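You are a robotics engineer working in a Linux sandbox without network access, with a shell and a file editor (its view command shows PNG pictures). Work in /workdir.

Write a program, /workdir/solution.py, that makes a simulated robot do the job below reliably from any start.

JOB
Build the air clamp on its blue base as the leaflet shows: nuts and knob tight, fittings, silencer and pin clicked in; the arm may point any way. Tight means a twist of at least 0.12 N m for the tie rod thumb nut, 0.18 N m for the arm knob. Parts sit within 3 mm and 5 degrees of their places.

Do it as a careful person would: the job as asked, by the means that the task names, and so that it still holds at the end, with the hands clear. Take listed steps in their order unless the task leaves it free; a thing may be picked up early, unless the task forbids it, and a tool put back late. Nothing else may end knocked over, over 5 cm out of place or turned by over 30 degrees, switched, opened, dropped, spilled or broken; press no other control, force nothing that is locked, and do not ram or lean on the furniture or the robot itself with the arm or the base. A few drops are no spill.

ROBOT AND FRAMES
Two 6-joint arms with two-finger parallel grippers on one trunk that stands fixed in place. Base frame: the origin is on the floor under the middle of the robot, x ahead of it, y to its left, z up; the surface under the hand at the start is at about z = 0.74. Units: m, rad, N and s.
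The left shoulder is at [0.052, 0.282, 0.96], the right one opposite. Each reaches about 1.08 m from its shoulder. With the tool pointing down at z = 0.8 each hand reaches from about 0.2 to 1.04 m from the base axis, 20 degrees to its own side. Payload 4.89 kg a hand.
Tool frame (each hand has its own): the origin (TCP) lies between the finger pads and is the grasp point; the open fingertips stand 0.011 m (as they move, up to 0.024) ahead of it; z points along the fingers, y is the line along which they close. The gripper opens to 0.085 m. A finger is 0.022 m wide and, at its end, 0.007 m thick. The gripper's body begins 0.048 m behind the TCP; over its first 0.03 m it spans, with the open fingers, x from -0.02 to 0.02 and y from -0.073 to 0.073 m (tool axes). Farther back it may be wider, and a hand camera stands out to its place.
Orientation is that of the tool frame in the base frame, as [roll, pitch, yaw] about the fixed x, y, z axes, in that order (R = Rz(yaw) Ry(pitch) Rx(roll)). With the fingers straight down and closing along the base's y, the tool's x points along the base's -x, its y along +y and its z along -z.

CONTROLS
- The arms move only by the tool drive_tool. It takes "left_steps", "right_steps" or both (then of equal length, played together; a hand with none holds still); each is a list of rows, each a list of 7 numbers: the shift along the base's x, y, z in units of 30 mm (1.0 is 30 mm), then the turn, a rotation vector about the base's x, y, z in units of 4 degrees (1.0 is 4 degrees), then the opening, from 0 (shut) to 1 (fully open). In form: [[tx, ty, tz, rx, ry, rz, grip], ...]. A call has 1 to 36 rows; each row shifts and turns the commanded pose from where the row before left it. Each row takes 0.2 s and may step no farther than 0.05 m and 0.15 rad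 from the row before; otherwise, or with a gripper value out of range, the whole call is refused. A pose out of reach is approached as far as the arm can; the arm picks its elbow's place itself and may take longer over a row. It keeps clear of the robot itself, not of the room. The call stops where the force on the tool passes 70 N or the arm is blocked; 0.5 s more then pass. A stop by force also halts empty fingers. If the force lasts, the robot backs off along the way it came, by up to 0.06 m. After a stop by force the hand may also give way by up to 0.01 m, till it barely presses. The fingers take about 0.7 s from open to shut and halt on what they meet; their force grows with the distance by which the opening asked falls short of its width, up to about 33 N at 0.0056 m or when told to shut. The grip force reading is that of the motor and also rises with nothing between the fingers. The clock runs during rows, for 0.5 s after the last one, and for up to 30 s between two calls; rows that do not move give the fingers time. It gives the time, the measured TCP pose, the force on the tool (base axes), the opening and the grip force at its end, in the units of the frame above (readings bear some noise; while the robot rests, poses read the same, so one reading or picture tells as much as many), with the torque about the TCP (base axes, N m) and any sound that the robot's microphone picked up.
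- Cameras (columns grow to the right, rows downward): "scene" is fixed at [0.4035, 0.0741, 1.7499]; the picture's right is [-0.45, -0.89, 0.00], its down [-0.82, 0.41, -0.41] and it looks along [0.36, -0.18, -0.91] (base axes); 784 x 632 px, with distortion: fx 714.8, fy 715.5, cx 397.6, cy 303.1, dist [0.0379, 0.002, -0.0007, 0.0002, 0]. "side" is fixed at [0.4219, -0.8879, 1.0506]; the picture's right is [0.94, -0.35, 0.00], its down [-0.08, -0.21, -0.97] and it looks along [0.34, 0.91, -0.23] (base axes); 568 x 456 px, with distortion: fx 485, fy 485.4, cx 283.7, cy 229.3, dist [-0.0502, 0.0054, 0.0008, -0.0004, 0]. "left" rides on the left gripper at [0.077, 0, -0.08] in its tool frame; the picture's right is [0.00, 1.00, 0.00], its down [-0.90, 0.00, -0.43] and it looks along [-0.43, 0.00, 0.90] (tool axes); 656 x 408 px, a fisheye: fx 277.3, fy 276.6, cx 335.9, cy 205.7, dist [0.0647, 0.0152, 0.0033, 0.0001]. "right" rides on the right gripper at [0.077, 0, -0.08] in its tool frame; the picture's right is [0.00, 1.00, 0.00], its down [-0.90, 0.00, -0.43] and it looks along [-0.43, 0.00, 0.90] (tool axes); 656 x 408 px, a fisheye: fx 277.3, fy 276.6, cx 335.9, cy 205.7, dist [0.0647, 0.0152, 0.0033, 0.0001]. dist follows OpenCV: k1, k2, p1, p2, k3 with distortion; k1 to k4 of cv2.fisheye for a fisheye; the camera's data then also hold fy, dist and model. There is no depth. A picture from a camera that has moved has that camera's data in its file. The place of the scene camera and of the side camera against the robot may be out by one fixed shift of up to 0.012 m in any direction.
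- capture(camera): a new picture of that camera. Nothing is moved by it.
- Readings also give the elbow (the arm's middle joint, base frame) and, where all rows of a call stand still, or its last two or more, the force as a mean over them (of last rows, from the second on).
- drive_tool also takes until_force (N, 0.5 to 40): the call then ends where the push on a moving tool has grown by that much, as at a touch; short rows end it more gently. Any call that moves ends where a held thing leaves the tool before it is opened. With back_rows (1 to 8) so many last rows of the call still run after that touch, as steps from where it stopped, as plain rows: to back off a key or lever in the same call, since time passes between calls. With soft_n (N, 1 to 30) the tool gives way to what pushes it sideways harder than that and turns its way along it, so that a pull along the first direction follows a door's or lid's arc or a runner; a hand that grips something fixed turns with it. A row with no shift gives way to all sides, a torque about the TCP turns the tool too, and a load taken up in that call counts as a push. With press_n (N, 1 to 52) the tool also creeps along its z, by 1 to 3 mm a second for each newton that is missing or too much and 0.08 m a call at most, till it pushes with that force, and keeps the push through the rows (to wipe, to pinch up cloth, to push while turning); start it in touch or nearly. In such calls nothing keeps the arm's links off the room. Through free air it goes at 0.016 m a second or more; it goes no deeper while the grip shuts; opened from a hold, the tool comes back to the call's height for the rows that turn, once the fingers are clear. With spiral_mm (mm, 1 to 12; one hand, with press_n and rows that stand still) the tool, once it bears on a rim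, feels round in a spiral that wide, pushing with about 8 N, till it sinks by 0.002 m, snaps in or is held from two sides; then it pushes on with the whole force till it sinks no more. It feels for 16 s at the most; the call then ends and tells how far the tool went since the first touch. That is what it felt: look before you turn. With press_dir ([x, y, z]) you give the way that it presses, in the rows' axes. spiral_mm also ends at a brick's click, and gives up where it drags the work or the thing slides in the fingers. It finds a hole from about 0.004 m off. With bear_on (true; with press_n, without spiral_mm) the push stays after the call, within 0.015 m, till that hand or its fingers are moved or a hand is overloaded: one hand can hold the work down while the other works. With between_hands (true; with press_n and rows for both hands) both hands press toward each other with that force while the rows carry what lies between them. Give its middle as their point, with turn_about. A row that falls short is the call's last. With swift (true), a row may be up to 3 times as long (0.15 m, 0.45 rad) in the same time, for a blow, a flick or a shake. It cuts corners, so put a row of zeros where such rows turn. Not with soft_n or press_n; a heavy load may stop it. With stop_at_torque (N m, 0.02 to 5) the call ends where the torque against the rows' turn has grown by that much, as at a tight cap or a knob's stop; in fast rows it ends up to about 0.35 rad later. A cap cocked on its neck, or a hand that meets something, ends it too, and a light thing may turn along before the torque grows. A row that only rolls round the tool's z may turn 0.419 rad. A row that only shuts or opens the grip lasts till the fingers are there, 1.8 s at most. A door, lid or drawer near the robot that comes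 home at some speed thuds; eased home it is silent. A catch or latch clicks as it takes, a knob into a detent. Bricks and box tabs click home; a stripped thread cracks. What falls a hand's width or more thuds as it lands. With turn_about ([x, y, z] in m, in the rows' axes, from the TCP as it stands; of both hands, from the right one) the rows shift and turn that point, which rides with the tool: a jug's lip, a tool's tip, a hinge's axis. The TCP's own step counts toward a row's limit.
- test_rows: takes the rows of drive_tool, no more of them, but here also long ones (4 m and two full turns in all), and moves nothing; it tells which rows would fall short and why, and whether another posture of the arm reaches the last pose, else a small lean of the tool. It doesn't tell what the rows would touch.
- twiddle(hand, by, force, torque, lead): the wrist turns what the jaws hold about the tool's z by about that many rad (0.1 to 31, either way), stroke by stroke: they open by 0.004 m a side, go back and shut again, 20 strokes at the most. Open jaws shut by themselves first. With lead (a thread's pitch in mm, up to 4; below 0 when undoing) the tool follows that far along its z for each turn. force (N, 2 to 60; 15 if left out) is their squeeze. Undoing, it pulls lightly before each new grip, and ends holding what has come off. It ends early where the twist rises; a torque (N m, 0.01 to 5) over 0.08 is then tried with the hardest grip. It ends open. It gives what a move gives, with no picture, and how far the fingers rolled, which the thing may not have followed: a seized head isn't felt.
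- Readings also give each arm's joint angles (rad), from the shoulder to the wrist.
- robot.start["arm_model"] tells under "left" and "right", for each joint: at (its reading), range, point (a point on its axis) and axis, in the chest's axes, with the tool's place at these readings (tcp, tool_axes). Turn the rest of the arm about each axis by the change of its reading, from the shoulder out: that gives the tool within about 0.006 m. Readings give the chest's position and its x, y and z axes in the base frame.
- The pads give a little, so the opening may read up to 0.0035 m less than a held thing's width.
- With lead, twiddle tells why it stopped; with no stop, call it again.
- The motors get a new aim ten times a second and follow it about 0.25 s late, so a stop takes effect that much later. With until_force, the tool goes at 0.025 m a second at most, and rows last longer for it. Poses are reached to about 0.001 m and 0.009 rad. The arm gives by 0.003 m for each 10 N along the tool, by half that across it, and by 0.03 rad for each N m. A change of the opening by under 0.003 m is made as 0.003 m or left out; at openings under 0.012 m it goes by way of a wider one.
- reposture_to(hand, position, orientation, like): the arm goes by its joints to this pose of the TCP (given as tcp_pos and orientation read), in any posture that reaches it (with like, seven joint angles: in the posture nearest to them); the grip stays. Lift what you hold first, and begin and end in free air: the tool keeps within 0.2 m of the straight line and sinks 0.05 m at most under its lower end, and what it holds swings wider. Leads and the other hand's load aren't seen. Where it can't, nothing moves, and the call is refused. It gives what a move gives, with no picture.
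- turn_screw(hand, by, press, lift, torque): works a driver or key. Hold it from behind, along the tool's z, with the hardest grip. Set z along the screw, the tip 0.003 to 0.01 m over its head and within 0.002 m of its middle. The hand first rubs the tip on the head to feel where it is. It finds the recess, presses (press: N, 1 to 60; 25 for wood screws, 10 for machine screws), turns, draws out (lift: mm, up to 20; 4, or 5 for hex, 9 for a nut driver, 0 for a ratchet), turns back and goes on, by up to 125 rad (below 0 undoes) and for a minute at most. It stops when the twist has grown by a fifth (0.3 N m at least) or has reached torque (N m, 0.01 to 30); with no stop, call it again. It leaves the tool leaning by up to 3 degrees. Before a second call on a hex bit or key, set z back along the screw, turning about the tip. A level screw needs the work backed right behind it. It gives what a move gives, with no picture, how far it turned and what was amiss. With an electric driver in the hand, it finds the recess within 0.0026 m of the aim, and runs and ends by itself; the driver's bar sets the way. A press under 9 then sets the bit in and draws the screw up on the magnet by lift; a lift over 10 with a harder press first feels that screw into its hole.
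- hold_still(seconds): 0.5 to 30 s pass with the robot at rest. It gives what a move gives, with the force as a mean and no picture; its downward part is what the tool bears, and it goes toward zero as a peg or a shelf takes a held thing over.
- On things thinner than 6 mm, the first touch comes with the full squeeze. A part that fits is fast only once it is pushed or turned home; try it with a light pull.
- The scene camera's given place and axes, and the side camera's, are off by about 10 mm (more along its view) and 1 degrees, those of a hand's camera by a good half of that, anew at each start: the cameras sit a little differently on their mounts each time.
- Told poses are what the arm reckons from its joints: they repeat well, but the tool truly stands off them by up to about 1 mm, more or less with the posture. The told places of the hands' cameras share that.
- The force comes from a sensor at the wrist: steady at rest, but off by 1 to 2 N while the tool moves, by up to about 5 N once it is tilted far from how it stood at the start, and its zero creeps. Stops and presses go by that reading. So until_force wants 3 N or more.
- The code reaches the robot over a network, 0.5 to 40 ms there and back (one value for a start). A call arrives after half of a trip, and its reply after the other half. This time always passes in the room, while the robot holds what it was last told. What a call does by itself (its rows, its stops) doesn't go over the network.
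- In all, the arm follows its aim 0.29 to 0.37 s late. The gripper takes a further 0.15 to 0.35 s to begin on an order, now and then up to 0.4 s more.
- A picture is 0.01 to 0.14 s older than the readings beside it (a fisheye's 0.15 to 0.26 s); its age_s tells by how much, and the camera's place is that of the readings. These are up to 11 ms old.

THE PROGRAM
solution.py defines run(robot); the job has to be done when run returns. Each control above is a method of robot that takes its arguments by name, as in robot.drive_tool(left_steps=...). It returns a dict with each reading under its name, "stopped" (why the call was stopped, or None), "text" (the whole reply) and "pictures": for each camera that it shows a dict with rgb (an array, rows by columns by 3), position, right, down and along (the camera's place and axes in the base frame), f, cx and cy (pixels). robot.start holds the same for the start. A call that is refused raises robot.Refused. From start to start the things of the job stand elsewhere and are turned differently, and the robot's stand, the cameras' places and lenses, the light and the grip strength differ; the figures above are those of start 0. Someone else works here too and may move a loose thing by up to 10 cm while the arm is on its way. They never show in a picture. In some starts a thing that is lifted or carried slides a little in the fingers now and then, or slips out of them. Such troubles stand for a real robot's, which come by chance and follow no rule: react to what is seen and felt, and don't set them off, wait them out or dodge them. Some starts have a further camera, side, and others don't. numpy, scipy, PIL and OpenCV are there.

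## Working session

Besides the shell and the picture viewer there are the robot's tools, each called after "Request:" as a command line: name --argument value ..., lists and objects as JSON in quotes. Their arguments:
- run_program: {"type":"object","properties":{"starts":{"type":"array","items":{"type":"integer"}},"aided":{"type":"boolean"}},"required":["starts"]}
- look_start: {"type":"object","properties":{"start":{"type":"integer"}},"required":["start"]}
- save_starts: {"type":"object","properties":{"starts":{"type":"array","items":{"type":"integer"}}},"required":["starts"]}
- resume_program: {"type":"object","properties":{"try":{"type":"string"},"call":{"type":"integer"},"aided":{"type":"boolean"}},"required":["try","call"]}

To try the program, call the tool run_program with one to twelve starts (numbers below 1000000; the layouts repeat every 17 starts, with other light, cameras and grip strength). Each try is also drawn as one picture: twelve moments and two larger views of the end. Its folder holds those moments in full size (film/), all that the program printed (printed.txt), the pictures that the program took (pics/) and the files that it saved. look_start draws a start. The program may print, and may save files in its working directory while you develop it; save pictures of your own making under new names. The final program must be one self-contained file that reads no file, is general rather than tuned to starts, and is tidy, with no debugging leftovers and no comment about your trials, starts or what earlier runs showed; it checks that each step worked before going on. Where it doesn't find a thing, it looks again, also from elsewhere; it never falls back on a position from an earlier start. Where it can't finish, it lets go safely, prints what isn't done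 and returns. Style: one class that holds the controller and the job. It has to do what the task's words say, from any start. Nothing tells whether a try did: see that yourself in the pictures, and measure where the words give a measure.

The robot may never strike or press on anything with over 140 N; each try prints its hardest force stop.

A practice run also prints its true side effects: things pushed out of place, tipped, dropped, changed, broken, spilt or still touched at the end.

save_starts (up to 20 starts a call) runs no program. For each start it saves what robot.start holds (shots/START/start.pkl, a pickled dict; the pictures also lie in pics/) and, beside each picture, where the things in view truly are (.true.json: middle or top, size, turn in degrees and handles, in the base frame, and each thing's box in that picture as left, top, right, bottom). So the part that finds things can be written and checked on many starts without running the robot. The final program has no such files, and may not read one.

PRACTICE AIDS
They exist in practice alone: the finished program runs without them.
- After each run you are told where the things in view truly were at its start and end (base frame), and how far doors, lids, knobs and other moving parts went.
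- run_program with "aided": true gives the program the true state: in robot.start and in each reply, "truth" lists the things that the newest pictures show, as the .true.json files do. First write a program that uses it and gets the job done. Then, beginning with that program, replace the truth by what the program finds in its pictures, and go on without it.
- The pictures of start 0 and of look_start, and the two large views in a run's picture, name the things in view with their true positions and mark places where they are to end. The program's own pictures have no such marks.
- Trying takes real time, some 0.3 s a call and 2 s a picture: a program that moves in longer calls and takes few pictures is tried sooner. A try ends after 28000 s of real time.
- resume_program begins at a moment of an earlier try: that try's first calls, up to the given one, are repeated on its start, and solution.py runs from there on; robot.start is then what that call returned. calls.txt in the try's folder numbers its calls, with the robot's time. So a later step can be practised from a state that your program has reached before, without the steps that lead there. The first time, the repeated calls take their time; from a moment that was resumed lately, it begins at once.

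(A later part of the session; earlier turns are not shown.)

```bash
cd /workdir && cat src/parts/d_find.py
```

```text
    def calibrate(self, base, views):
        """Fits both cameras' mounts and the base's pose to views from all round the base."""
        def in_camera(view, point):
            eye, axes = self.camera(view)
            return (point - eye) @ axes

        def misses(unknown):
            self.errors['left'][:2], self.errors['right'][:2] = unknown[:12].reshape(2, 2, 3)
            seen = np.array([in_camera(view, np.r_[unknown[12:], TABLE]) for view in views]) - marks
            return np.r_[np.ravel(seen * (1, 1, 0.4)) / MM, unknown[:12] / 0.01]

        for reach, step in ((0.018, 0.002), (0.004, 0.001)):
            marks = []
            for view in views:
                self.things = [thing('base', base.place, base.axes)]
                self.search(self.things[0], [view], reach, step, rises=np.linspace(-reach, reach, 9))
                marks.append(in_camera(view, self.things[0].place))
            first = np.r_[self.errors['left'][:2].ravel(), self.errors['right'][:2].ravel(), base.place[:2]]
            best = least_squares(misses, first, loss='cauchy', x_scale=MM).x
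            misses(best)
            base.place[:2] = best[12:]
        self.things = [base]
        self.search(base, views, 0.001, 0.001, np.arange(-6, 7, 1.5))
        self.refine([base], views, reaches=(4, 4, 3, 2, 1.5), calibrate=True)

    # ---------------------------------------------------------------- finding things

    def nearest_views(self, item, views, count):
        """The views that show most of a thing from closest by."""
        points = item.model.skin[::1 + len(item.model.skin) // 30] @ item.axes.T + item.place
        views = sorted(views, key=lambda view: np.linalg.norm(points.mean(0) - view.told_eye))[:3 * count]
        worth = [self.visible(view, points, ()).mean() / np.linalg.norm(points.mean(0) - view.told_eye) ** 2
                 for view in views]
        return [views[index] for index in np.argsort(worth)[::-1][:count] if worth[index] > 0]

    def covered(self, view, things):
        """Which of a picture's pixels lie on these things."""
        mask = np.zeros(view.usable.shape, np.uint8)
        for item in things:
            if self.visible(view, points_of(item)[::20], ()).any():
                cv2.fillConvexPoly(mask, cv2.convexHull(self.project(view, points_of(item)).astype(np.int32)), 1)
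        return mask > 0

    def remember_table(self, views):
        """Keeps pictures with the loose parts blanked out, to tell a lost part from what has always been there."""
        for view in views:
            mask = self.covered(view, [item for item in self.things if item.state == 'loose'])
            view.tones[mask], view.edges[mask] = 9, 0
        self.bare = views

    def chart(self, sign, foot, views, area, known=()):
        """A map in cells of 2 mm of how well the views show a sign over a level, but for the known things."""
        colour, height, inner, outer = sign
        xs, ys = (np.arange(low, high, 10 * MM) for low, high in area.T)
        coarse = np.stack(np.meshgrid(xs, ys, [foot + height * MM], indexing='ij'), -1).reshape(-1, 3)
        total, weights = np.zeros((2, 5 * len(xs), 5 * len(ys)))
        for view in views:
            rays = self.camera(view)[0] - coarse
            length = np.linalg.norm(rays, axis=1)
            weight = (np.maximum(rays[:, 2], 0) / length) ** 6 / length ** 4
            close = length < 0.6
            weight[close] *= self.visible(view, coarse[close], ())
            layers = np.c_[self.project(view, coarse), weight * close].reshape(len(xs), len(ys), 3)
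            layers = cv2.resize(layers.astype(np.float32), None, fx=5, fy=5)
            match = colour_match(sample(view.tones, layers), colour) * ~sample(self.covered(view, known), layers)
            total += layers[..., 2] * match
            weights += layers[..., 2]
        span = np.arange(-(outer + 6) // 2, (outer + 6) // 2 + 1) * 2.0
        radius = np.hypot(*np.meshgrid(span, span))
        inside = (radius >= inner) & (radius <= outer)
        around = ~inside & (radius <= outer + 6)
        return cv2.filter2D(total / (weights + 1), -1, inside / inside.sum() - around / around.sum())

    def seeds(self, sign, foot, views, area, count, known=()):
        """The free places on a level that show a sign best, and better than the bare table does."""
        fit = self.chart(sign, foot, views, area, known)
        fit -= cv2.dilate(self.chart(sign, foot, self.bare, area).clip(0), np.ones((3, 3)))
        peaks = np.argwhere((fit == cv2.dilate(fit, np.ones((sign[3] // 2 + 5,) * 2))) & (fit > 0.04))
        peaks = peaks[np.argsort(-fit[tuple(peaks.T)])]
        places = np.c_[area[0] + (peaks - 2) * 2 * MM, np.full(len(peaks), foot)]
        free = (place for place in places if self.gap(place + np.outer((4, sign[1]), MM * UP), self.things) > 0)
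        return list(itertools.islice(free, count))

    @staticmethod
    def gap(points, things):
        """The least distance of some points from some things, taken without their bores."""
        filled = np.r_[np.ones(7), 0]
        return min([distance(other.model.table * filled, (points - other.place) @ other.axes).min()
                    for other in things], default=1.0)

    def borne_out(self, item, views):
        """How well the views bear out a thing: under 1 is too little."""
        edge, colour, count = self.scores(item, views)
        return float(min(edge[0] / 0.45, colour[0] / 0.3) * (1 + edge[0] + colour[0]) / 1.75) if count >= 8 else 0.0

    def candidates(self, kind, views, count, level, area, tip=0):
        """Fits a kind of thing, tipped by an angle, to the places on a level that show its sign.

        Gives the best fits, each with the views that tell most about it.
        """
        sign, period, axes, rough = SIGNS[kind], MODELS[kind].period, turn(-tip, (0, 1, 0)), []
        if tip or (kind == 'nut' and self.bare):
            colour = 'olive' if kind in ('nut', 'fitting') else sign[0]
            sign = (colour, middle_of(resting(kind, np.zeros(3), axes))[2] / MM, 0, 8)
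        if tip % 180:
            period = 360 if kind in ONE_WAY_UP else 180
        tries = 2 * count + 5 if kind != 'nut' else 100 if sign[0] == 'hole' else 15
        known = [item for item in self.things if item.kind == kind or (self.bare and item.state == 'loose')]
        for spot in self.seeds(sign, level, views, area, tries, known):
            item = resting(kind, spot, axes)
            near = self.nearest_views(item, views, 5)
            if near and period:
                reach, step = (0.032, 0.004) if MODELS[kind].period else (0.012, 0.002)
                self.search(item, near[:5 if tip else 2], reach, step, np.arange(0, period, 10) - period / 2)
                for end_for_end in range(0, period, 180):
                    twin = thing(kind, item.place, item.axes)
                    rough.append((self.search(twin, near[:3], 0.006, 0.002, end_for_end + np.arange(-6, 7, 3)), twin, near))
            elif near:
                if self.bare:
                    self.search(item, near[:3], 0.012, 0.002)
                rough.append((self.search(item, near[:3], 0.005, 0.001), item, near))
        for _, item, near in sorted(rough, key=lambda candidate: -candidate[0])[:3 * count + 2]:
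            self.search(item, near, 0.003, 0.001, (-2, 0, 2) if period else (0,))
            self.refine([item], near, reaches=(2, 1.5))
            yield item, near

    def has_room(self, item):
        """Whether a thing stands clear of all known things."""
        body = item.model.skin @ item.axes.T + item.place
        known = any(np.linalg.norm(middle_of(item) - middle_of(other)) < 0.8 * item.model.radius
                    for other in self.of_kind(item.kind))
        return not known and self.gap(body[body[:, 2] > body[:, 2].min() + MM], self.things) > -3 * MM

    def find(self, kind, views, count):
        """Adds up to count further things of a kind that stand as they were laid out."""
        fits = [(self.borne_out(item, near), item) for item, near in self.candidates(kind, views, count, FEET[kind], WORK_AREA)]
        self.note('find', kind, sorted([round(c[0], 2) for c in fits])[::-1])
        for worth, item in sorted(fits, key=lambda fit: -fit[0]):
            if worth >= (0.8 if kind in PUSH_FITS else 1.2) and count and self.has_room(item):
                item.proof = min(worth / 2, 1)
                self.things.append(item)
                count -= 1

    def all_round(self, item, views):
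        """Near 1 if a thing's edges are borne out in all directions, as they are not by a stray line or a shadow."""
        weakest, total, directions = 0, 0, circle(0, 0, 0, 10)[:, 3:5]
        for view in views:
            _, pixels, normals = self.seen_edges(view, item)
            support, weights = (doubled(normals) * sample(view.edges, pixels)).sum(1), (normals @ directions.T) ** 2
            weakest += len(pixels) * (support @ weights / (weights.sum(0) + 1)).min()
            total += support.sum()
        return np.clip(weakest / max(0.6 * total, 1), 0, 1)

    def novelty(self, item, views):
        """How well the views bear out a thing that was not there before. It counts less where known things
        hide most of it, or where only one view shows it."""
        seen, all_told = (np.array([self.visible(view, points_of(item)[::5], things).mean() for view in views])
                          for things in (self.things, ()))
        in_sight = min(seen.sum() / max(0.7 * all_told.sum(), 0.1), 1) * (1 if (seen > 0.3).sum() > 1 else 0.5)
        before = self.borne_out(item, self.nearest_views(item, self.bare, 3)) if self.bare else 0
        return in_sight * self.all_round(item, views) * max(self.borne_out(item, views) - max(before, 0), 0)

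    def fallen_fits(self, kind, views, area):
        """Fits of a part that may stand, lie or lean, on the table or on something else: (worth, part), best first."""
        tips = [0] + [MODELS[kind].lying] * (not MODELS[kind].period) + [180] * (kind in ONE_WAY_UP)
        anchor, fits = self.anchor(), []
        supports = [other for other in self.things if other.kind != 'leaflet']
        levels = [TABLE, RACK_TOP, TABLE + 0.028] + [points_of(anchor)[:, 2].max()] * (anchor is not self.base)
        for level, tip in itertools.product(levels, tips):
            for item, near in self.candidates(kind, views, 1, level, area.clip(*WORK_AREA), tip):
                if level == TABLE:
                    fits.append((self.novelty(item, near), thing(kind, item.place, item.axes)))
                self.search(item, near, 0.002, 0.001, rises=MM * np.arange(-8, 9, 2))
                self.refine([item], near, freedom=(5, 5, 5, 8, 8, 5), reaches=(4, 3, 2, 1.5))
                low = points_of(item)[:, 2].min() - TABLE
                if abs(low) < 3 * MM or (low > 0 and self.gap(points_of(item), supports) < 4 * MM):
                    fits.append((0.9 * self.novelty(item, near), item))
        best = []
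        for worth, item in sorted(fits, key=lambda fit: -fit[0]):
            apart = all(np.linalg.norm(middle_of(item) - middle_of(other)) > 0.025 for _, other in best)
            if worth > 0.35 and apart and self.has_room(item):
                best.append((worth, item))
        self.note('fallen', kind, [(round(w, 2), (middle_of(i) * 1000).round(), round(np.degrees(np.arccos(i.axes[2, 2].clip(-1, 1))))) for w, i in best[:4]])
        return best

    def find_leaflet(self, views):
        """Finds the leaflet, which leans back from the robot and must not be touched."""
        candidates = []
        for place in self.seeds(SIGNS['leaflet'], TABLE, views, WORK_AREA, 2):
            leaflet = thing('leaflet', place - (0.06, 0, 0), turn(-LEAFLET_LEAN, (0, 1, 0)), 'fixed')
            near = self.nearest_views(leaflet, views, 8)
            for step in (0.012, 0.012, 0.012, 0.012, 0.006, 0.003, 0.002):
                self.search(leaflet, near, 4 * step, step, 400 * step * np.arange(-1, 2))
            self.refine([leaflet], near, reaches=(4, 3, 2))
            for aside in np.arange(-0.09, 0.1, 0.015):
                shifted = thing('leaflet', leaflet.place + aside * leaflet.axes[:, 1], leaflet.axes, 'fixed')
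                self.search(shifted, near, 0.008, 0.002)
                candidates.append((self.borne_out(shifted, near), shifted))
        worth, leaflet = max(candidates, key=lambda candidate: candidate[0], default=(0, None))
        self.note('leaflet', worth, leaflet and leaflet.place)
        return [leaflet] if worth > 0.6 else []
```

```bash
cd /workdir && cat src/parts/e_plan.py && sed -n 1,260p src/parts/f_job.py
```

```text
    # ---------------------------------------------------------------- planning

    def obstacles(self, *without):
        """Points on all known things."""
        clouds = [points_of(item) for item in self.things if not any(item is other for other in without)]
        cloud = np.vstack(clouds + [np.zeros((0, 3))])
        return cloud[cloud[:, 2] > TABLE + MM]

    @staticmethod
    def clearance(hand, pose, opening, cloud, held=None):
        """The least gap (up to 0.02) that the arm, the hand and what it holds leave to the points and the table.

        The fingertips count as 4 mm shorter, as they are meant to work right over surfaces.
        """
        axes, solids = tool_axes(pose), gripper_table(opening, 4 * MM)
        local = (cloud - pose[:3]) @ axes
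        near = local[(abs(local - (0.025, 0, -0.09)) < (0.11, 0.095, 0.135)).all(1)]
        lowest = pose[2] + solids[:, :3] @ axes[2] - solids[:, 3:6] @ abs(axes[2])
        gaps = [0.02, distance(solids, near).min(initial=1), lowest.min() - TABLE + MM, link_gap(hand, pose, cloud)]
        if held:
            local = (local - held.offset) @ held.axes
            reach = held.item.model.radius + held.item.model.height + 0.02
            gaps.append(distance(held.item.model.table, local[(abs(local) < reach).all(1)]).min(initial=1))
            gaps.append((held.item.model.cloud @ held.axes.T + held.offset).dot(axes[2]).min() + pose[2] - TABLE)
        return min(gaps)

    def ways(self, start, goal):
        """Lists of stations to the goal: up, across and down, the lower ones first.

        A part is kept low until near the goal, so that it would not fall far.
        """
        length = np.linalg.norm((goal - start)[:2])
        for height in np.arange(start[2] + 0.008, goal[2] - 0.04, 0.015) if self.held and length > 0.14 else ():
            first = raised(start, height - start[2])
            foot, top = (goal + (first - goal) * before / length for before in (0.12, 0.08))
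            yield [start, first, raised(foot, height - foot[2]), raised(top, goal[2] - top[2]), goal]
        for back, height in itertools.product((0, 0.1), np.arange(min(start[2], goal[2]), 1.1, 0.025)):
            first, last = (raised(pose, max(height - pose[2], 0)) for pose in (start, goal))
            detour = [(first + last) / 2 - (back, 0, 0, 0, 0)] if back else []
            yield [start, first, *detour, last, goal]

    def route(self, hand, goal, opening=None):
        """The first way to the goal that keeps clear of all things."""
        start, cloud = self.pose(hand), self.obstacles(self.held and self.held.item)
        openings = {round(width, 3) for width in (self.opening(hand), opening) if width is not None}
        best = (-1, None)
        for stations in self.ways(start, goal):
            worst = 0
            for pose in (pose for leg in zip(stations, stations[1:]) for pose in between(*leg, 0.012, 6)):
                pose = drawn_in(hand, pose)
                from_ends = min(np.linalg.norm((pose - end)[:3]) for end in (start, goal))
                gap = min(self.clearance(hand, pose, width, cloud, self.held) for width in openings)
                upright = min(np.linalg.norm((pose - end) * (1, 1, 0, MM, MM)) for end in (start, goal)) < MM
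                wanted = 1.5 * MM if upright else min(0.015, 2 * MM + 0.3 * from_ends)
                worst = min(worst, gap - wanted, 0 if within_reach(hand, pose) else -1)
                if worst <= best[0]:
                    break
            if worst > best[0]:
                best = (worst, stations)
            if worst == 0:
                break
        self.note('route', best[0])
        if best[0] < -4 * MM:
            raise RuntimeError(f'the {hand} hand has no free way')
        return best[1]

    def cheapest(self, hand, options, opening, cloud, rises, fall=0):
        """The option that is best once its clearance on the way down counts: (cost, pose, height left to fall)."""
        best = (np.inf, None, 0)
        for cost, pose in options:
            if cost + 0.1 + 20 * best[2] >= best[0]:
                break
            short = 0
            while short <= fall:
                lack = (4 if short else 1.5) * MM - self.clearance(hand, raised(pose, short), opening, cloud)
                if lack <= 0:
                    gap = min(self.clearance(hand, raised(pose, rise), opening, cloud) for rise in rises if rise >= short)
                    cost += max(0, 5 - gap / MM) * 0.5 + 25 * short
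                    if gap > 1.5 * MM and cost < best[0]:
                        best = (cost, pose, short)
                    break
                short += lack + MM
        return best

    def plan(self, item, step=None, hands=tuple(SIDE), tilts=TILTS, holds=None, lift=0.015):
        """The best hand, grip and tilt to take a part with; with a step, also to bring it to its place."""
        cloud, others, target = self.obstacles(), self.obstacles(item), step and self.target_of(step)
        options, best = [], None
        for hand, hold, tilt in itertools.product(hands, holds or GRIPS[item.kind], tilts):
            takes = grip_poses(hand, item, hold, tilt, lift)
            if not stands(item):
                takes = sorted(((cost + resting_tilt(item, pose)[1], pose) for cost, pose in takes
                                if self.clearance(hand, pose, hold.span, others) > MM), key=lambda option: option[0])
            puts = grip_poses(hand, target, hold, tilt, step.top + 4 * MM) if step and takes else [(0, None)]
            cost = abs(tilt) / (15 if item.model.radius > 0.015 else 8) + 0.3 * (hand != self.at_work)
            cost += 3 * bool(hold.aside) + 0.2 * (hold.span - hold.width + abs(hold.ahead)) / MM
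            cost += self.tried.count((hand, tilt)) if step else 0
            if takes and puts:
                options.append((cost + takes[0][0] + puts[0][0], cost, hand, hold, takes, puts))
        for least, cost, hand, hold, takes, puts in sorted(options, key=lambda option: option[0]):
            if best and least + 0.2 + 20 * best.short >= best.cost:
                break
            take = self.cheapest(hand, takes, hold.span + SPARE_OPENING, cloud, (0, 0.012, 0.03))
            put = (0, None, 0)
            if step and take[0] < np.inf:
                put = self.cheapest(hand, puts, hold.width + 0.008, others, np.arange(0, step.top + 0.012, 0.008), step.fall)
            cost += take[0] + put[0]
            if cost < (best.cost if best else np.inf):
                best = SimpleNamespace(cost=cost, item=item, hand=hand, hold=hold, take=take[1], put=put[1], short=put[2])
        return best

    # ---------------------------------------------------------------- looking round

    def pictures_from(self, hand, viewpoints):
        """Takes pictures with the camera at each (eye, yaw, tilt), or as near to it as reach and room allow."""
        views = []
        for eye, yaw, tilt in viewpoints:
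            pose = np.r_[eye, yaw, tilt]
            pose[:3] -= tool_axes(pose) @ CAMERA_PLACE
            with contextlib.suppress(RuntimeError):
                self.travel(hand, self.clear_above(hand, pose, FULL_OPENING), FULL_OPENING)
                views.append(self.look(hand))
        return views

    def sweep(self, shift):
        """Pictures of the whole table, each hand over its own half."""
        views, lanes = [], np.array([0.52, 0.37, 0.22, 0.07]) - shift
        for hand, side in SIDE.items():
            views += self.pictures_from(hand, [((0.67 - shift / 2, side * y, 1.01), 0, 0) for y in lanes]
                                        + [((0.91, side * y, 1.03), -150 * side, -15) for y in lanes[::-1]])
        return views

    def circle(self, spot, ring=GLANCES, hand=None):
        """Pictures of a spot from several sides."""
        hand = hand or (self.at_work if abs(spot[1]) < 0.12 else None) or ('left' if spot[1] > 0 else 'right')
        viewpoints = []
        for turned, tilt, height in ring:
            yaw = posture(hand, np.r_[spot, 0, 0]).bearing + turned * SIDE[hand]
            viewpoints.append((spot + height * (UP - np.tan(np.radians(tilt + 15)) * turn(yaw)[:, 0]), yaw, tilt))
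        return self.pictures_from(hand, viewpoints)

    def survey(self):
        """Finds the base, calibrates the cameras on it, and finds all other things."""
        self.park('right')
        views = []
        for shift in (0, 0.07):
            views += self.sweep(shift)
            for seed in self.seeds(SIGNS['base'], TABLE, views, WORK_AREA, 2):
                base = thing('base', seed + (0.0187, 0, 0), state='fixed')
                self.things = [base]
                for hand in ('right', 'left'):
                    views += self.circle(seed + 0.026 * UP, RING, hand)
                near = [view for view in views if np.linalg.norm(view.told_eye - base.place) < 0.45
                        and len(self.seen_edges(view, base)[0]) > 90]
                self.calibrate(base, near)
                self.note('base', base.place * 1000, heading(base), self.borne_out(base, near))
                if self.borne_out(base, near) >= 1:
                    self.base = base
                    return self.take_stock(views)
                self.things, self.errors = [], {hand: np.zeros((3, 3)) for hand in SIDE}
        raise RuntimeError('the base was not found')

    def take_stock(self, views):
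        """Finds the parts, their racks and the leaflet, and looks again for what is missing."""
        for shift in (None, 0.07):
            if shift:
                views = self.sweep(shift)
            if not self.of_kind('leaflet'):
                self.things += self.find_leaflet(views)
            for kind in FEET:
                if self.missing(kind):
                    self.find(kind, views, self.missing(kind))
                    self.add_racks()
            self.refine([item for item in self.things if item.kind not in ROUGHLY_MODELLED], views,
                        reaches=(2, 1.5, 1.5), calibrate=True)
            self.note('stock', {kind: self.missing(kind) for kind in FEET if self.missing(kind)}, self.errors)
            if self.of_kind('leaflet') and not any(map(self.missing, FEET)):
                break
        self.lost = [thing(kind, self.base.place) for kind in FEET for _ in range(self.missing(kind))]
        if not self.lost:
            self.remember_table(views)

    def add_racks(self):
        """Each rack lies under its pair of parts."""
        for kind in ('gasket', 'fitting'):
            pair = self.of_kind(kind)
            if len(pair) == 2 and not self.of_kind(kind + ' rack'):
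                (x, y, _), middle = pair[1].place - pair[0].place, (pair[0].place + pair[1].place) / 2
                axes = turn(np.degrees(np.arctan2(y, x)))
                self.things.append(thing(kind + ' rack', (*middle[:2], TABLE), axes, 'fixed'))

    def of_kind(self, kind, state=None):
        return [item for item in self.things if item.kind == kind and state in (None, item.state)]

    def missing(self, kind):
        return sum(step.kind == kind for step in STEPS) - len(self.of_kind(kind))

    def confirm(self, item, views):
        """Fits a thing to new pictures. Tells whether it is still there, within a few mm.

        The shiny push fits are not placed well from one side, so a small shift of theirs is not believed.
        """
        before = item.place, item.axes
        self.search(item, views, 0.004, 0.001, (-8, -4, 0, 4, 8) if lies(item) else (0,))
        self.refine([item], views, reaches=(2, 1.5))
        worth = self.borne_out(item, views)
        self.note('confirm', item.kind, round(worth, 2), (item.place - before[0]) * 1000, heading(item))
        unmoved = item.kind in PUSH_FITS and stands(item) and np.linalg.norm(item.place - before[0]) < 2.2 * MM
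        if worth < item.proof or unmoved:
            item.place, item.axes = before
        return worth >= item.proof

    def lose(self, item):
        """Notes that a part is not where it was thought to be. One that was stuck has likely slid down."""
        if item.state == 'stuck':
            return self.put_in_place(item, self.target_of(STEPS[self.done]))
        self.things = [other for other in self.things if other is not item]
        self.lost.append(item)
        if item is self.placed:
            self.placed = None

    def put_in_place(self, item, target):
        item.place, item.axes, item.state, self.placed = target.place, target.axes, target.state, item

    def searches(self, spot):
        """Pictures in which to seek a lost part, with the area to seek in: first round a spot, then all over.

        A part that fell may have knocked its neighbours away, so these are checked too.
        """
        views = self.circle(np.r_[spot[:2].clip(*WORK_AREA), TABLE])
        for other in list(self.things):
            if other.state == 'loose' and np.linalg.norm((other.place - spot)[:2]) < 0.09 and views:
                if not self.confirm(other, views):
                    self.lose(other)
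        yield views, spot[:2] + np.array([[-0.16], [0.16]])
        for shift in (0, 0.07):
            yield self.sweep(shift), WORK_AREA

    def sightings(self, kind, spot):
        """Fits of a lost part, as (worth, part). A doubtful one gets a closer look first."""
        for views, area in self.searches(spot):
            for worth, item in self.fallen_fits(kind, views, area)[:3]:
                if worth >= 1.3:
                    yield worth, item
                middle = middle_of(item)
                yield from self.fallen_fits(kind, self.circle(middle), middle[:2] + np.array([[-0.04], [0.04]]))[:1]

    def seek(self, kind, spot):
        """Finds a lost part. A poor fit is taken only if no better one turns up."""
        best = (0.55, None)
        for fit in self.sightings(kind, spot):
            best = max(best, fit, key=lambda either: either[0])
            if best[0] >= 0.8:
                break
        worth, item = best
        if not item:
            self.bare = []
            raise RuntimeError(f'the {kind} was not found')
        item.proof = min(worth / 3, 0.5)
        return item

    def anchor(self):
        """The topmost large part of what is built."""
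        return (self.of_kind('head', 'built') or self.of_kind('barrel', 'built') or [self.base])[0]

    def follow_base(self, views):
        """The base is not fixed. Where pictures show that it has moved, all that is built moves with it."""
        anchor = self.anchor()
        place, axes = anchor.place, anchor.axes
        self.search(anchor, views, 0.005, 0.001, (-4, -2, 0, 2, 4))
        self.refine([anchor], views, reaches=(2, 1.5))
        shift, twist, worth = anchor.place - place, anchor.axes @ axes.T, self.borne_out(anchor, views)
        anchor.place, anchor.axes = place, axes
        self.note('follow', anchor.kind, len(views), shift * 1000, np.degrees(twist[1, 0]), worth)
        if worth < 1.2 or (np.linalg.norm(shift) < (1.7 if len(views) == 1 else 1.3) * MM and abs(twist[1, 0]) < 0.02):
            return
        if len(views) == 1:
            closer = self.circle(points_of(anchor).mean(0))
            return closer and self.follow_base(views + closer)
        for item in self.things:
            if item is self.base or item.state in ('built', 'inside'):
                item.place, item.axes = place + shift + twist @ (item.place - place), twist @ item.axes

    # ---------------------------------------------------------------- handling parts

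    def reach_for(self, plan, pose):
        """Brings the open fingers down round a part."""
        self.travel(plan.hand, drawn_in(plan.hand, raised(pose, 0.03)), plan.hold.span + SPARE_OPENING)
        if not self.feel(plan.hand, pose, 4) and self.pose(plan.hand)[2] > pose[2] + 2.5 * MM:
            self.lose(plan.item)
            raise RuntimeError(f'the fingers met something over the {plan.item.kind}')

    def take(self, plan):
        """Looks at a part from just above, grips it and lifts it."""
        item, hand, hold, opening = plan.item, plan.hand, plan.hold, plan.hold.span + SPARE_OPENING
        self.note('plan', item.kind, item.place, plan.cost, hand, 'take', plan.take, 'put', plan.put, plan.short * 1000, 'aside', hold.aside)
        self.travel(hand, self.clear_above(hand, raised(plan.take, 0.045), opening), opening)
        planned = heading(item)
        if not self.confirm(item, [self.look(hand)]):
            self.lose(item)
            raise RuntimeError(f'the {item.kind} is not where it was')
        self.reach_for(plan, grip_pose(hold, item, plan.take[3] + wrap(heading(item) - planned), plan.take[4]))
        self.set_fingers(hand, 0)
        self.note('gripped', item.kind, self.opening(hand) * 1000, hold.width * 1000)
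        if not hold.width - 4.5 * MM < self.opening(hand) < hold.span + (5 if hold.aside else 2) * MM:
            self.lose(item)
            raise RuntimeError(f'the fingers missed the {item.kind}')
        self.hold_on(plan)
        if not self.drive(hand, between(self.pose(hand), raised(self.pose(hand), 0.015), 5 * MM, 2)):
            raise RuntimeError(f'the {item.kind} does not come up')

    def hold_on(self, plan):
        """Reckons how a part sits in the fingers, which have centred it and turned it parallel to their pads."""
        item, (place, axes) = plan.item, self.tool(plan.hand)
        offset = (item.place - place) @ axes
        if plan.hold.span == plan.hold.width:
            ahead = np.cross(axes[:, 1], item.axes[:, 2])
            ahead /= np.linalg.norm(ahead)
            item.axes = np.c_[ahead, axes[:, 1], np.cross(ahead, axes[:, 1])] @ turn(-plan.hold.yaw)
            offset[1] = np.sign(plan.hold.aside) * (self.opening(plan.hand) - plan.hold.width) / 2 - plan.hold.aside
        self.held = SimpleNamespace(item=item, hand=plan.hand, hold=plan.hold, offset=offset, axes=axes.T @ item.axes,
                                    width=min(self.opening(plan.hand), plan.hold.width), seen=0)
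        self.held.seen = self.slide_seen()

    def slide_seen(self):
        """How far below its reckoned place a picture shows the held part."""
        item, view = self.held.item, self.look(self.held.hand)
        self.track_held()
        level = item.place[2]
        self.study(item, view)
        self.search(item, [view], 0, 1, rises=MM * np.arange(-12, 3, 0.5))
        self.refine([item], [view], freedom=(0, 0, 3, 0, 0, 0), reaches=(1.5, 1.5))
        slide = level - item.place[2] if self.borne_out(item, [view]) >= 0.7 else self.held.seen
        self.note('slide', item.kind, slide * 1000, self.borne_out(item, [view]))
        self.track_held()
        return slide

    def allow_for_slide(self):
        seen = self.slide_seen()
        if seen - self.held.seen > MM:
            self.held.offset = self.held.offset - (seen - self.held.seen) * self.tool(self.held.hand)[1][2]

    def holding_at(self, place, pose):
        """The hand's pose, turned as this one, that holds the held part's foot at a place."""
        return np.r_[place - tool_axes(pose) @ self.held.offset, pose[3:]]

    def release(self, hand):
        self.held = None
        self.set_fingers(hand, max(self.asked[hand], self.opening(hand) + 0.009))
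        self.withdraw(hand)

    def free_spots(self, item):
        """Spots on the table to set a part down on: those with room and near at hand first."""
        spots = np.array(list(itertools.product(*(np.arange(low, high, 0.025) for low, high in STAGING_AREA.T))))
        room = cdist(spots, self.obstacles(item)[::3, :2]).min(1) - max(item.model.radius, item.model.height / 2)
        way = np.linalg.norm(spots - item.place[:2], axis=1) + 2 * np.linalg.norm(spots - self.base.place[:2], axis=1)
        return spots[np.argsort(way - 20 * np.minimum(room, 0.05) + 9 * (room < 0.01))][:50]

    def landings(self, yaw):
        """Ways to put the held part on a free spot: (hand's pose, height left to fall, the part as it then rests).

        As far as the grip allows, it is stood up and turned to this yaw; lying, its foot points away from the robot.
        """
        item, hand, hold = self.held.item, self.held.hand, self.held.hold
        cloud, (tilt, miss) = self.obstacles(item), resting_tilt(item, self.pose(hand))
        for spot in self.free_spots(item):
            poses = [np.r_[0, 0, 0, yaw + hold.yaw + turned, tilt] for turned in range(0, 360, 15)]
            poses = [self.holding_at(resting(item.kind, (*spot, TABLE), tool_axes(pose) @ self.held.axes).place, pose)
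                     for pose in poses]
            options = [(cost + abs(wrap(pose[3] - hold.yaw - yaw, item.model.period or 15)) / 15
                        + 3 * (1 + tool_axes(pose)[0] @ self.held.axes[:, 2]), pose)
```

```bash
cd /workdir && sed -n 261,650p src/parts/f_job.py
```

```text
                       for cost, pose in reachable(hand, poses, 0.02) if link_gap(hand, pose, cloud) > 8 * MM]
            options.sort(key=lambda option: option[0])
            _, pose, short = self.cheapest(hand, options, hold.span + SPARE_OPENING, cloud, (0, 0.012, 0.03), 0.011)
            if pose is not None:
                axes = turn(pose[3] - hold.yaw) if miss < 10 else tool_axes(pose) @ self.held.axes
                yield pose, short, resting(item.kind, (*spot, TABLE), axes)

    def set_down(self):
        """Puts the held part down, if possible so that the next grip does its step or brings it nearer to upright."""
        def helps(rest):
            plan = self.plan(rest, step if stands(rest) else None)
            return plan and (stands(rest) or resting_tilt(rest, plan.take)[1] < (10 if lies(rest) else 15))

        item, hand = self.held.item, self.held.hand
        step = STEPS[self.done] if STEPS[self.done].kind == item.kind else None
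        good, others = itertools.tee(self.landings(heading(self.target_of(step) if step else self.base)))
        for pose, short, rest in itertools.chain((landing for landing in good if helps(landing[2])), others):
            self.note('set down', item.kind, pose, rest.axes[:, 2], short * 1000)
            self.travel(hand, drawn_in(hand, raised(pose, 0.02 + short)))
            self.feel(hand, raised(pose, -4 * MM), 3)
            item.place, item.axes, item.state, item.moved = rest.place, rest.axes, 'loose', True
            return self.release(hand)
        raise RuntimeError(f'there is no free spot for the {item.kind}')

    def lower(self, step, target, plan):
        """Lowers the held part along its guide; where it bears on a rim, it feels round for the way in.

        Tells whether the part has come far enough to be let go.
        """
        hand, item, force = plan.hand, plan.item, 8 if plan.item.kind in ('barrel', 'piston rod') else 4
        self.drive(hand, [self.holding_at(target.place + (step.top + 5 * MM) * UP, plan.put)])
        goal = self.holding_at(target.place + (plan.short or (-10 if step.finish else -3) * MM) * UP, plan.put)
        enough = max(2.5 * MM, step.fall + 1.5 * MM)
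        for width in (2, 4, 0):
            self.feel(hand, goal, force)
            self.note('touch', item.kind, (item.place - target.place) * 1000, self.readings[hand + '_ft_force'], plan.short * 1000)
            if width and item.place[2] - target.place[2] >= enough:
                if self.press(hand, force, spiral_mm=width):
                    enough = max(enough, 8 * MM)
                self.note('spiral', item.kind, (item.place - target.place) * 1000, self.readings[hand + '_ft_force'])
                goal[:2] = self.pose(hand)[:2]
            if item.place[2] - target.place[2] < enough:
                if plan.short and self.pose(hand)[2] < goal[2] - MM:
                    self.drive(hand, [goal])
                return True
        return False

    def peck(self, step, target, plan):
        """Like lower, but tries spots round the hole one by one: a spiral would drag the swivelling arm along."""
        for offset in PECKS:
            above = self.holding_at(target.place + offset + (step.top + 2 * MM) * UP, plan.put)
            self.drive(plan.hand, [np.r_[self.pose(plan.hand)[:2], above[2:]], above], rest=1)
            self.feel(plan.hand, raised(above, -step.top - 10 * MM), 3)
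            self.note('touch', 'peck', (plan.item.place - target.place) * 1000, self.readings[plan.hand + '_ft_force'])
            if plan.item.place[2] - target.place[2] < 8 * MM:
                return True
        return False

    def lift_off(self, step, target):
        """Draws the held part up until it is clear of its guide."""
        hand, rise = self.held.hand, target.place[2] + step.top + 0.01 - self.held.item.place[2]
        self.feel(hand, raised(self.pose(hand), max(rise, MM)), 12)

    def check_way_up(self, step, target):
        """A nut looks the same from both ends, but upside down it slides past the thread."""
        held = self.held
        if step.kind == 'nut' and held.item.place[2] < target.place[2] - 3.5 * MM:
            self.lift_off(step, target)
            held.offset = held.offset + held.item.model.height * held.axes[:, 2]
            held.axes = held.axes @ turn(180, (0, 1, 0))
            self.track_held()
            raise RuntimeError('the nut is upside down')

    def insert(self, step, target, plan):
        """Brings the held part over its guide and lowers it. If it slips out there, it may well land in its place."""
        try:
            for _ in range(2):
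                above = self.holding_at(target.place + (step.top + 0.012) * UP, plan.put)
                self.travel(plan.hand, drawn_in(plan.hand, above))
                self.allow_for_slide()
                if (self.peck if step.kind == 'pin' else self.lower)(step, target, plan):
                    return self.check_way_up(step, target)
                self.lift_off(step, target)
            raise RuntimeError(f'the {step.kind} does not go in')
        except RuntimeError:
            if not self.lost or np.linalg.norm((plan.item.place - target.place)[:2]) > 4 * MM:
                raise
            self.things.append(self.lost.pop())

    def rise_seen(self, item, seat, views):
        """How well the views bear out a part on its guide, and at what height over its seat."""
        fits = []
        for rise in MM * np.arange(-3, 56, 1.5):
            item.place = seat + rise * UP
            fits.append((self.borne_out(item, views) * (1.3 if rise < 4 * MM else 1), rise))
        return max(fits)

    def check_seated(self, item):
        """Unless the hand has set a part right on its seat, looks whether it has slid down there: from where
        the hand is, then from several sides."""
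        views = [self.look(self.at_work)]
        self.follow_base(views)
        if self.set_home:
            return
        seat = item.place
        for least in (1.0, 0.6):
            self.study(item, views[-1])
            worth, rise = self.rise_seen(item, seat, views)
            self.note('seated', item.kind, rise * 1000, round(worth, 2))
            item.place = seat + (rise >= 4 * MM) * rise * UP
            if worth >= least and rise < 4 * MM:
                return
            if least > 0.6:
                views += self.circle(seat)
        if worth < 0.6:
            self.lose(item)
        item.state, item.proof, self.placed = 'stuck', 0.5, None
        raise RuntimeError(f'the {item.kind} is not in its seat')

    def tighten(self, hand, item, pose):
        """Turns a nut or knob on slowly with the hardest grip. Tells whether it became tight."""
        torque = THREADS[item.kind][1]
        self.drive(hand, [pose])
        self.roll(hand, self.wind(hand) + 20)
        self.set_fingers(hand, 0)
        self.roll(hand, self.wind(hand) - 55, pace=2, stop_at_torque=torque)
        self.note('tighten', self.readings[hand + '_ft_torque'], self.wind(hand), self.opening(hand) * 1000, self.readings['stopped'])
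        return 'torque' in (self.readings['stopped'] or '') or self.readings[hand + '_ft_torque'][2] > 0.75 * torque

    def turn_down(self, plan):
        """Runs a nut or knob down its thread with a light grip, stroke by stroke, and tightens it."""
        hand, item, width, (lead, _) = plan.hand, plan.item, plan.hold.width, THREADS[plan.item.kind]
        level, sunk, travelled = self.wind(hand), 0.0, 0.0
        try:
            for stroke in range(1, 2 * STROKES):
                sink = min(travelled, 4 * MM) - sunk
                self.roll(hand, STROKE_END, sink=sink)
                sunk += sink
                self.set_fingers(hand, width - 3 * MM)
                if self.opening(hand) < width - 2.4 * MM:
                    self.lose(item)
                    raise RuntimeError(f'the {item.kind} is not on its thread')
                free = self.roll(hand, -STROKE_END, stop_at_torque=0.08)
                travelled += lead * (STROKE_END - self.wind(hand)) / 360
                self.note('stroke', travelled * 1000, self.opening(hand) * 1000, self.readings[hand + '_gripper_force'], self.readings[hand + '_ft_force'], self.readings[hand + '_ft_torque'])
                self.set_fingers(hand, width + 0.008)
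                if not free or stroke >= STROKES:
                    self.roll(hand, level)
                    if self.tighten(hand, item, raised(plan.take, -sunk)):
                        return
                    self.set_fingers(hand, width + 0.008)
            raise RuntimeError(f'the {item.kind} does not become tight')
        finally:
            self.set_fingers(hand, width + 0.008)
            self.roll(hand, level)

    @contextlib.contextmanager
    def arm_forked(self, hand):
        """Keeps a hand's open fingers on both sides of the arm meanwhile, so that it cannot turn with the knob."""
        arm = self.of_kind('arm')[0]
        pose = unwound(hand, np.r_[0, 0, 0, heading(arm) + 180, 60])
        pose[:3] = arm.place + 26 * MM * arm.axes[:, 0] + 4 * MM * UP - fingertip(0.025) * tool_axes(pose)[:, 2]
        outside = pose + np.r_[0.04 * arm.axes[:, 0] + 0.04 * UP, 0, 0]
        try:
            self.follow(hand, self.route(hand, outside, 0.05), 0.05)
            self.feel(hand, pose, 5)
            self.set_fingers(hand, 0.025)
            self.note('fork', (self.pose(hand) - pose)[:3] * 1000, self.opening(hand) * 1000, self.readings[hand + '_ft_force'])
            yield
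        finally:
            self.set_fingers(hand, 0.05)
            if np.linalg.norm((self.pose(hand) - pose)[:3]) < 0.05:
                self.follow(hand, [self.pose(hand), outside])
            self.park(hand)

    def screw(self, item):
        """Screws on a nut or knob that rests on its thread, with the hand as upright as its reach allows."""
        hands = (self.screwing_hand(),) if item.kind == 'knob' else tuple(SIDE)
        plans = (self.plan(item, hands=hands, tilts=[tilt], lift=2 * MM) for tilt in range(13))
        plan = next(filter(None, plans), None)
        if not plan:
            raise RuntimeError(f'no hand can turn the {item.kind}')
        self.note('screw', item.kind, plan.hand, plan.take)
        self.reach_for(plan, plan.take)
        other = next(hand for hand in SIDE if hand != plan.hand)
        with self.arm_forked(other) if item.kind == 'knob' else contextlib.nullcontext():
            self.turn_down(plan)
        self.withdraw(plan.hand)
        item.place = item.place - 6 * MM * UP

    def click(self, item):
        """Presses a push fit home with the shut fingertips."""
        if self.snapped:
            return
        height = item.model.height / MM
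        plan = self.plan(item, holds=[grip(0, height, height + 0.5)])
        if not plan:
            raise RuntimeError(f'no hand can press the {item.kind}')
        self.travel(plan.hand, drawn_in(plan.hand, raised(plan.take, 0.014)), 0)
        if self.feel(plan.hand, raised(plan.take, -7 * MM), 4):
            self.lose(item)
            raise RuntimeError(f'the {item.kind} is not in its hole')
        self.note('top', item.kind, (self.pose(plan.hand) - plan.take)[2] * 1000, plan.hand, plan.take)
        for force in (20, 26, 32):
            self.press(plan.hand, force)
            self.note('pressed', (self.pose(plan.hand) - plan.take)[:3] * 1000)
            if self.snapped:
                return self.withdraw(plan.hand)
        raise RuntimeError(f'the {item.kind} does not click in')

    # ---------------------------------------------------------------- the job

    def screwing_hand(self):
        """The hand that stands most upright over the base."""
        return min(SIDE, key=lambda hand: posture(hand, np.r_[self.base.place + 0.17 * UP, 0, 0]).stretch)

    def target_of(self, step):
        """A step's part in its place. The arm points away from the hand that screws the knob on."""
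        target = thing(step.kind, self.base.place + self.base.axes @ step.at, self.base.axes, step.state)
        if step.kind == 'arm':
            target.axes = turn(-100 * SIDE[self.screwing_hand()])
            target.place += 29 * MM * target.axes[:, 0]
        if step.kind == 'pin':
            arm = self.of_kind('arm')[0]
            target.place[:2] = (arm.place + 32 * MM * arm.axes[:, 0])[:2]
        return target

    def clear_shadow(self):
        """Sets out in front those parts that the finished stack would bar the way to."""
        for item in [item for item in self.things if item.state == 'loose' and item.place[2] < RACK_HOLES - MM]:
            last = max(index for index, step in enumerate(STEPS) if step.kind == item.kind)
            if np.linalg.norm(item.place - self.base.place) > 0.17 or item.place[0] < self.base.place[0] - 0.03:
                continue
            present, earlier = self.things, {step.kind for step in STEPS[:last]} - {item.kind}
            stack = [self.target_of(step) for step in STEPS[:last]]
            self.things = [other for other in present if other.kind not in earlier] + stack
            barred = not self.plan(item)
            self.things = present
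            plan = barred and (self.plan(item) or self.plan(item, holds=fetching_grips(item)))
            if plan:
                self.note('shadowed', item.kind)
                self.take(plan)
                self.set_down()

    def best_plan(self, items, **options):
        plans = filter(None, (self.plan(item, **options) for item in items))
        return min(plans, key=lambda plan: plan.cost, default=None)

    def make_way(self, item):
        """A plan that frees a hemmed-in part: by fetching it with a makeshift grip, or by taking a neighbour away."""
        present = self.things
        others = [other for other in present if other.state == 'loose' and other is not item
                  and self.gap(points_of(other), [item]) < 0.1]
        others.sort(key=lambda other: self.gap(points_of(other), [item]))
        plans, fetch = list(filter(None, map(self.plan, others[:4]))), self.plan(item, holds=fetching_grips(item))
        for plan in plans if not fetch or fetch.hold.span > fetch.hold.width + MM else ():
            self.things = [other for other in present if other is not plan.item]
            helps = self.plan(item)
            self.things = present
            if helps:
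                return plan
        return fetch or next((plan for plan in plans if not plan.item.moved), None)

    def choose(self, step):
        """The plan for a step. Where no grip serves both for taking a part and for its place, as when it has
        fallen over or is hemmed in, the part or its neighbour is first set down on a free spot."""
        for _ in range(6):
            items = self.of_kind(step.kind, 'stuck') or self.of_kind(step.kind, 'loose')
            plan = self.best_plan(filter(stands, items), step=step)
            if plan:
                return plan
            plan = self.best_plan(items) or next(filter(None, map(self.make_way, items)), None)
            if not plan:
                break
            self.take(plan)
            self.set_down()
        raise RuntimeError(f'no {step.kind} can be taken')

    def align_square(self, yaw):
        """Pinches the rod's square, which spins freely, and turns it to this yaw."""
        hand, rod = self.screwing_hand(), self.of_kind('piston rod')[0]
        bearing = posture(hand, np.r_[rod.place, 0, 0]).bearing
        yaw = bearing + wrap(yaw - bearing, 90)
        tilt = next(tilt for tilt in TILTS if within_reach(hand, raised(grip_pose(SQUARE_GRIP, rod, yaw, tilt), 0.005)))
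        for turned in (0, 40, -35):
            first, last = (grip_pose(SQUARE_GRIP, rod, yaw + angle, tilt) for angle in (turned, 0))
            self.travel(hand, drawn_in(hand, raised(first, 0.03)), 0.024)
            self.feel(hand, first, 4)
            self.set_fingers(hand, 0)
            self.drive(hand, between(self.pose(hand), last, 5 * MM, 4), rest=2)
            width = self.opening(hand)
            self.note('square', width * 1000)
            self.set_fingers(hand, 0.024)
            self.withdraw(hand)
            if 6 * MM < width < 9.6 * MM:
                return
        raise RuntimeError("the rod's square does not turn into line")

    def measure_arm(self):
        """Finds just where the arm points, now that it is clamped."""
        arm = self.of_kind('arm')[0]
        views = self.circle(arm.place)
        self.search(arm, views, 0.008, 0.001, np.arange(-12, 13, 2))
        self.refine([arm], views, reaches=(2, 1.5))
        self.note('arm', self.borne_out(arm, views), heading(arm), (arm.place - 29 * MM * arm.axes[:, 0] - self.base.place) * 1000)

    def bring(self, step):
        """Takes a part and lets it go in its place."""
        if step.kind == 'pin':
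            self.measure_arm()
        target = self.target_of(step)
        if step.kind == 'arm' and not self.of_kind('arm', 'stuck'):
            self.align_square(heading(target))
        plan = self.choose(step)
        item, self.snapped, self.set_home = plan.item, False, False
        self.tried.append((plan.hand, plan.take[4]))
        self.take(plan)
        if item.state == 'stuck':
            self.lift_off(step, target)
        self.insert(step, target, plan)
        self.set_home = self.held and item.place[2] < target.place[2] + 2.5 * MM
        if step.finish and self.held:
            target.place[:2] = item.place[:2]
        self.put_in_place(item, target)
        self.release(plan.hand)

    def mount(self, step):
        """Brings a part to its place, makes it fast and checks it."""
        if not self.placed:
            self.bring(step)
        if step.finish:
            (self.screw if step.finish == 'screw' else self.click)(self.placed)
            self.follow_base([self.look(self.at_work)])
        else:
            self.check_seated(self.placed)

    def free_hand(self):
        """Sets down what is held, and draws the hand up."""
        if self.held:
            self.set_down()
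        elif self.at_work:
            self.release(self.at_work)

    def persist(self, action, *arguments):
        """Tries an action several times, and puts things right in between."""
        for attempt in range(TRIES):
            try:
                if attempt:
                    self.free_hand()
                while self.lost:
                    self.things.append(self.seek(self.lost[0].kind, self.lost[0].place))
                    self.lost.pop(0)
                if attempt > 1 and self.base:
                    self.follow_base(self.circle(points_of(self.anchor()).mean(0)))
                return action(*arguments)
            except RuntimeError as trouble:
                self.note('TROUBLE', trouble)
                if attempt == TRIES - 1:
                    raise

    def stand_clear(self):
        """Lets go of everything and takes the hand to its side."""
        with contextlib.suppress(RuntimeError):
            self.free_hand()
        with contextlib.suppress(RuntimeError):
            if self.held:
                self.release(self.held.hand)
            if self.at_work:
                self.park(self.at_work)

    def prepare(self):
        self.persist(self.survey)
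        self.persist(self.clear_shadow)

    def build(self):
        try:
            self.prepare()
            while self.done < len(STEPS):
                self.mark()
                self.persist(self.mount, STEPS[self.done])
                self.done, self.placed, self.tried = self.done + 1, None, []
            print('The air clamp is built.')
        except RuntimeError as trouble:
            print(f'Stopped, as {trouble}. Not done:', ', '.join(step.kind for step in STEPS[self.done:]))
        self.stand_clear()


def run(robot):
    ClampBuilder(robot).build()
```

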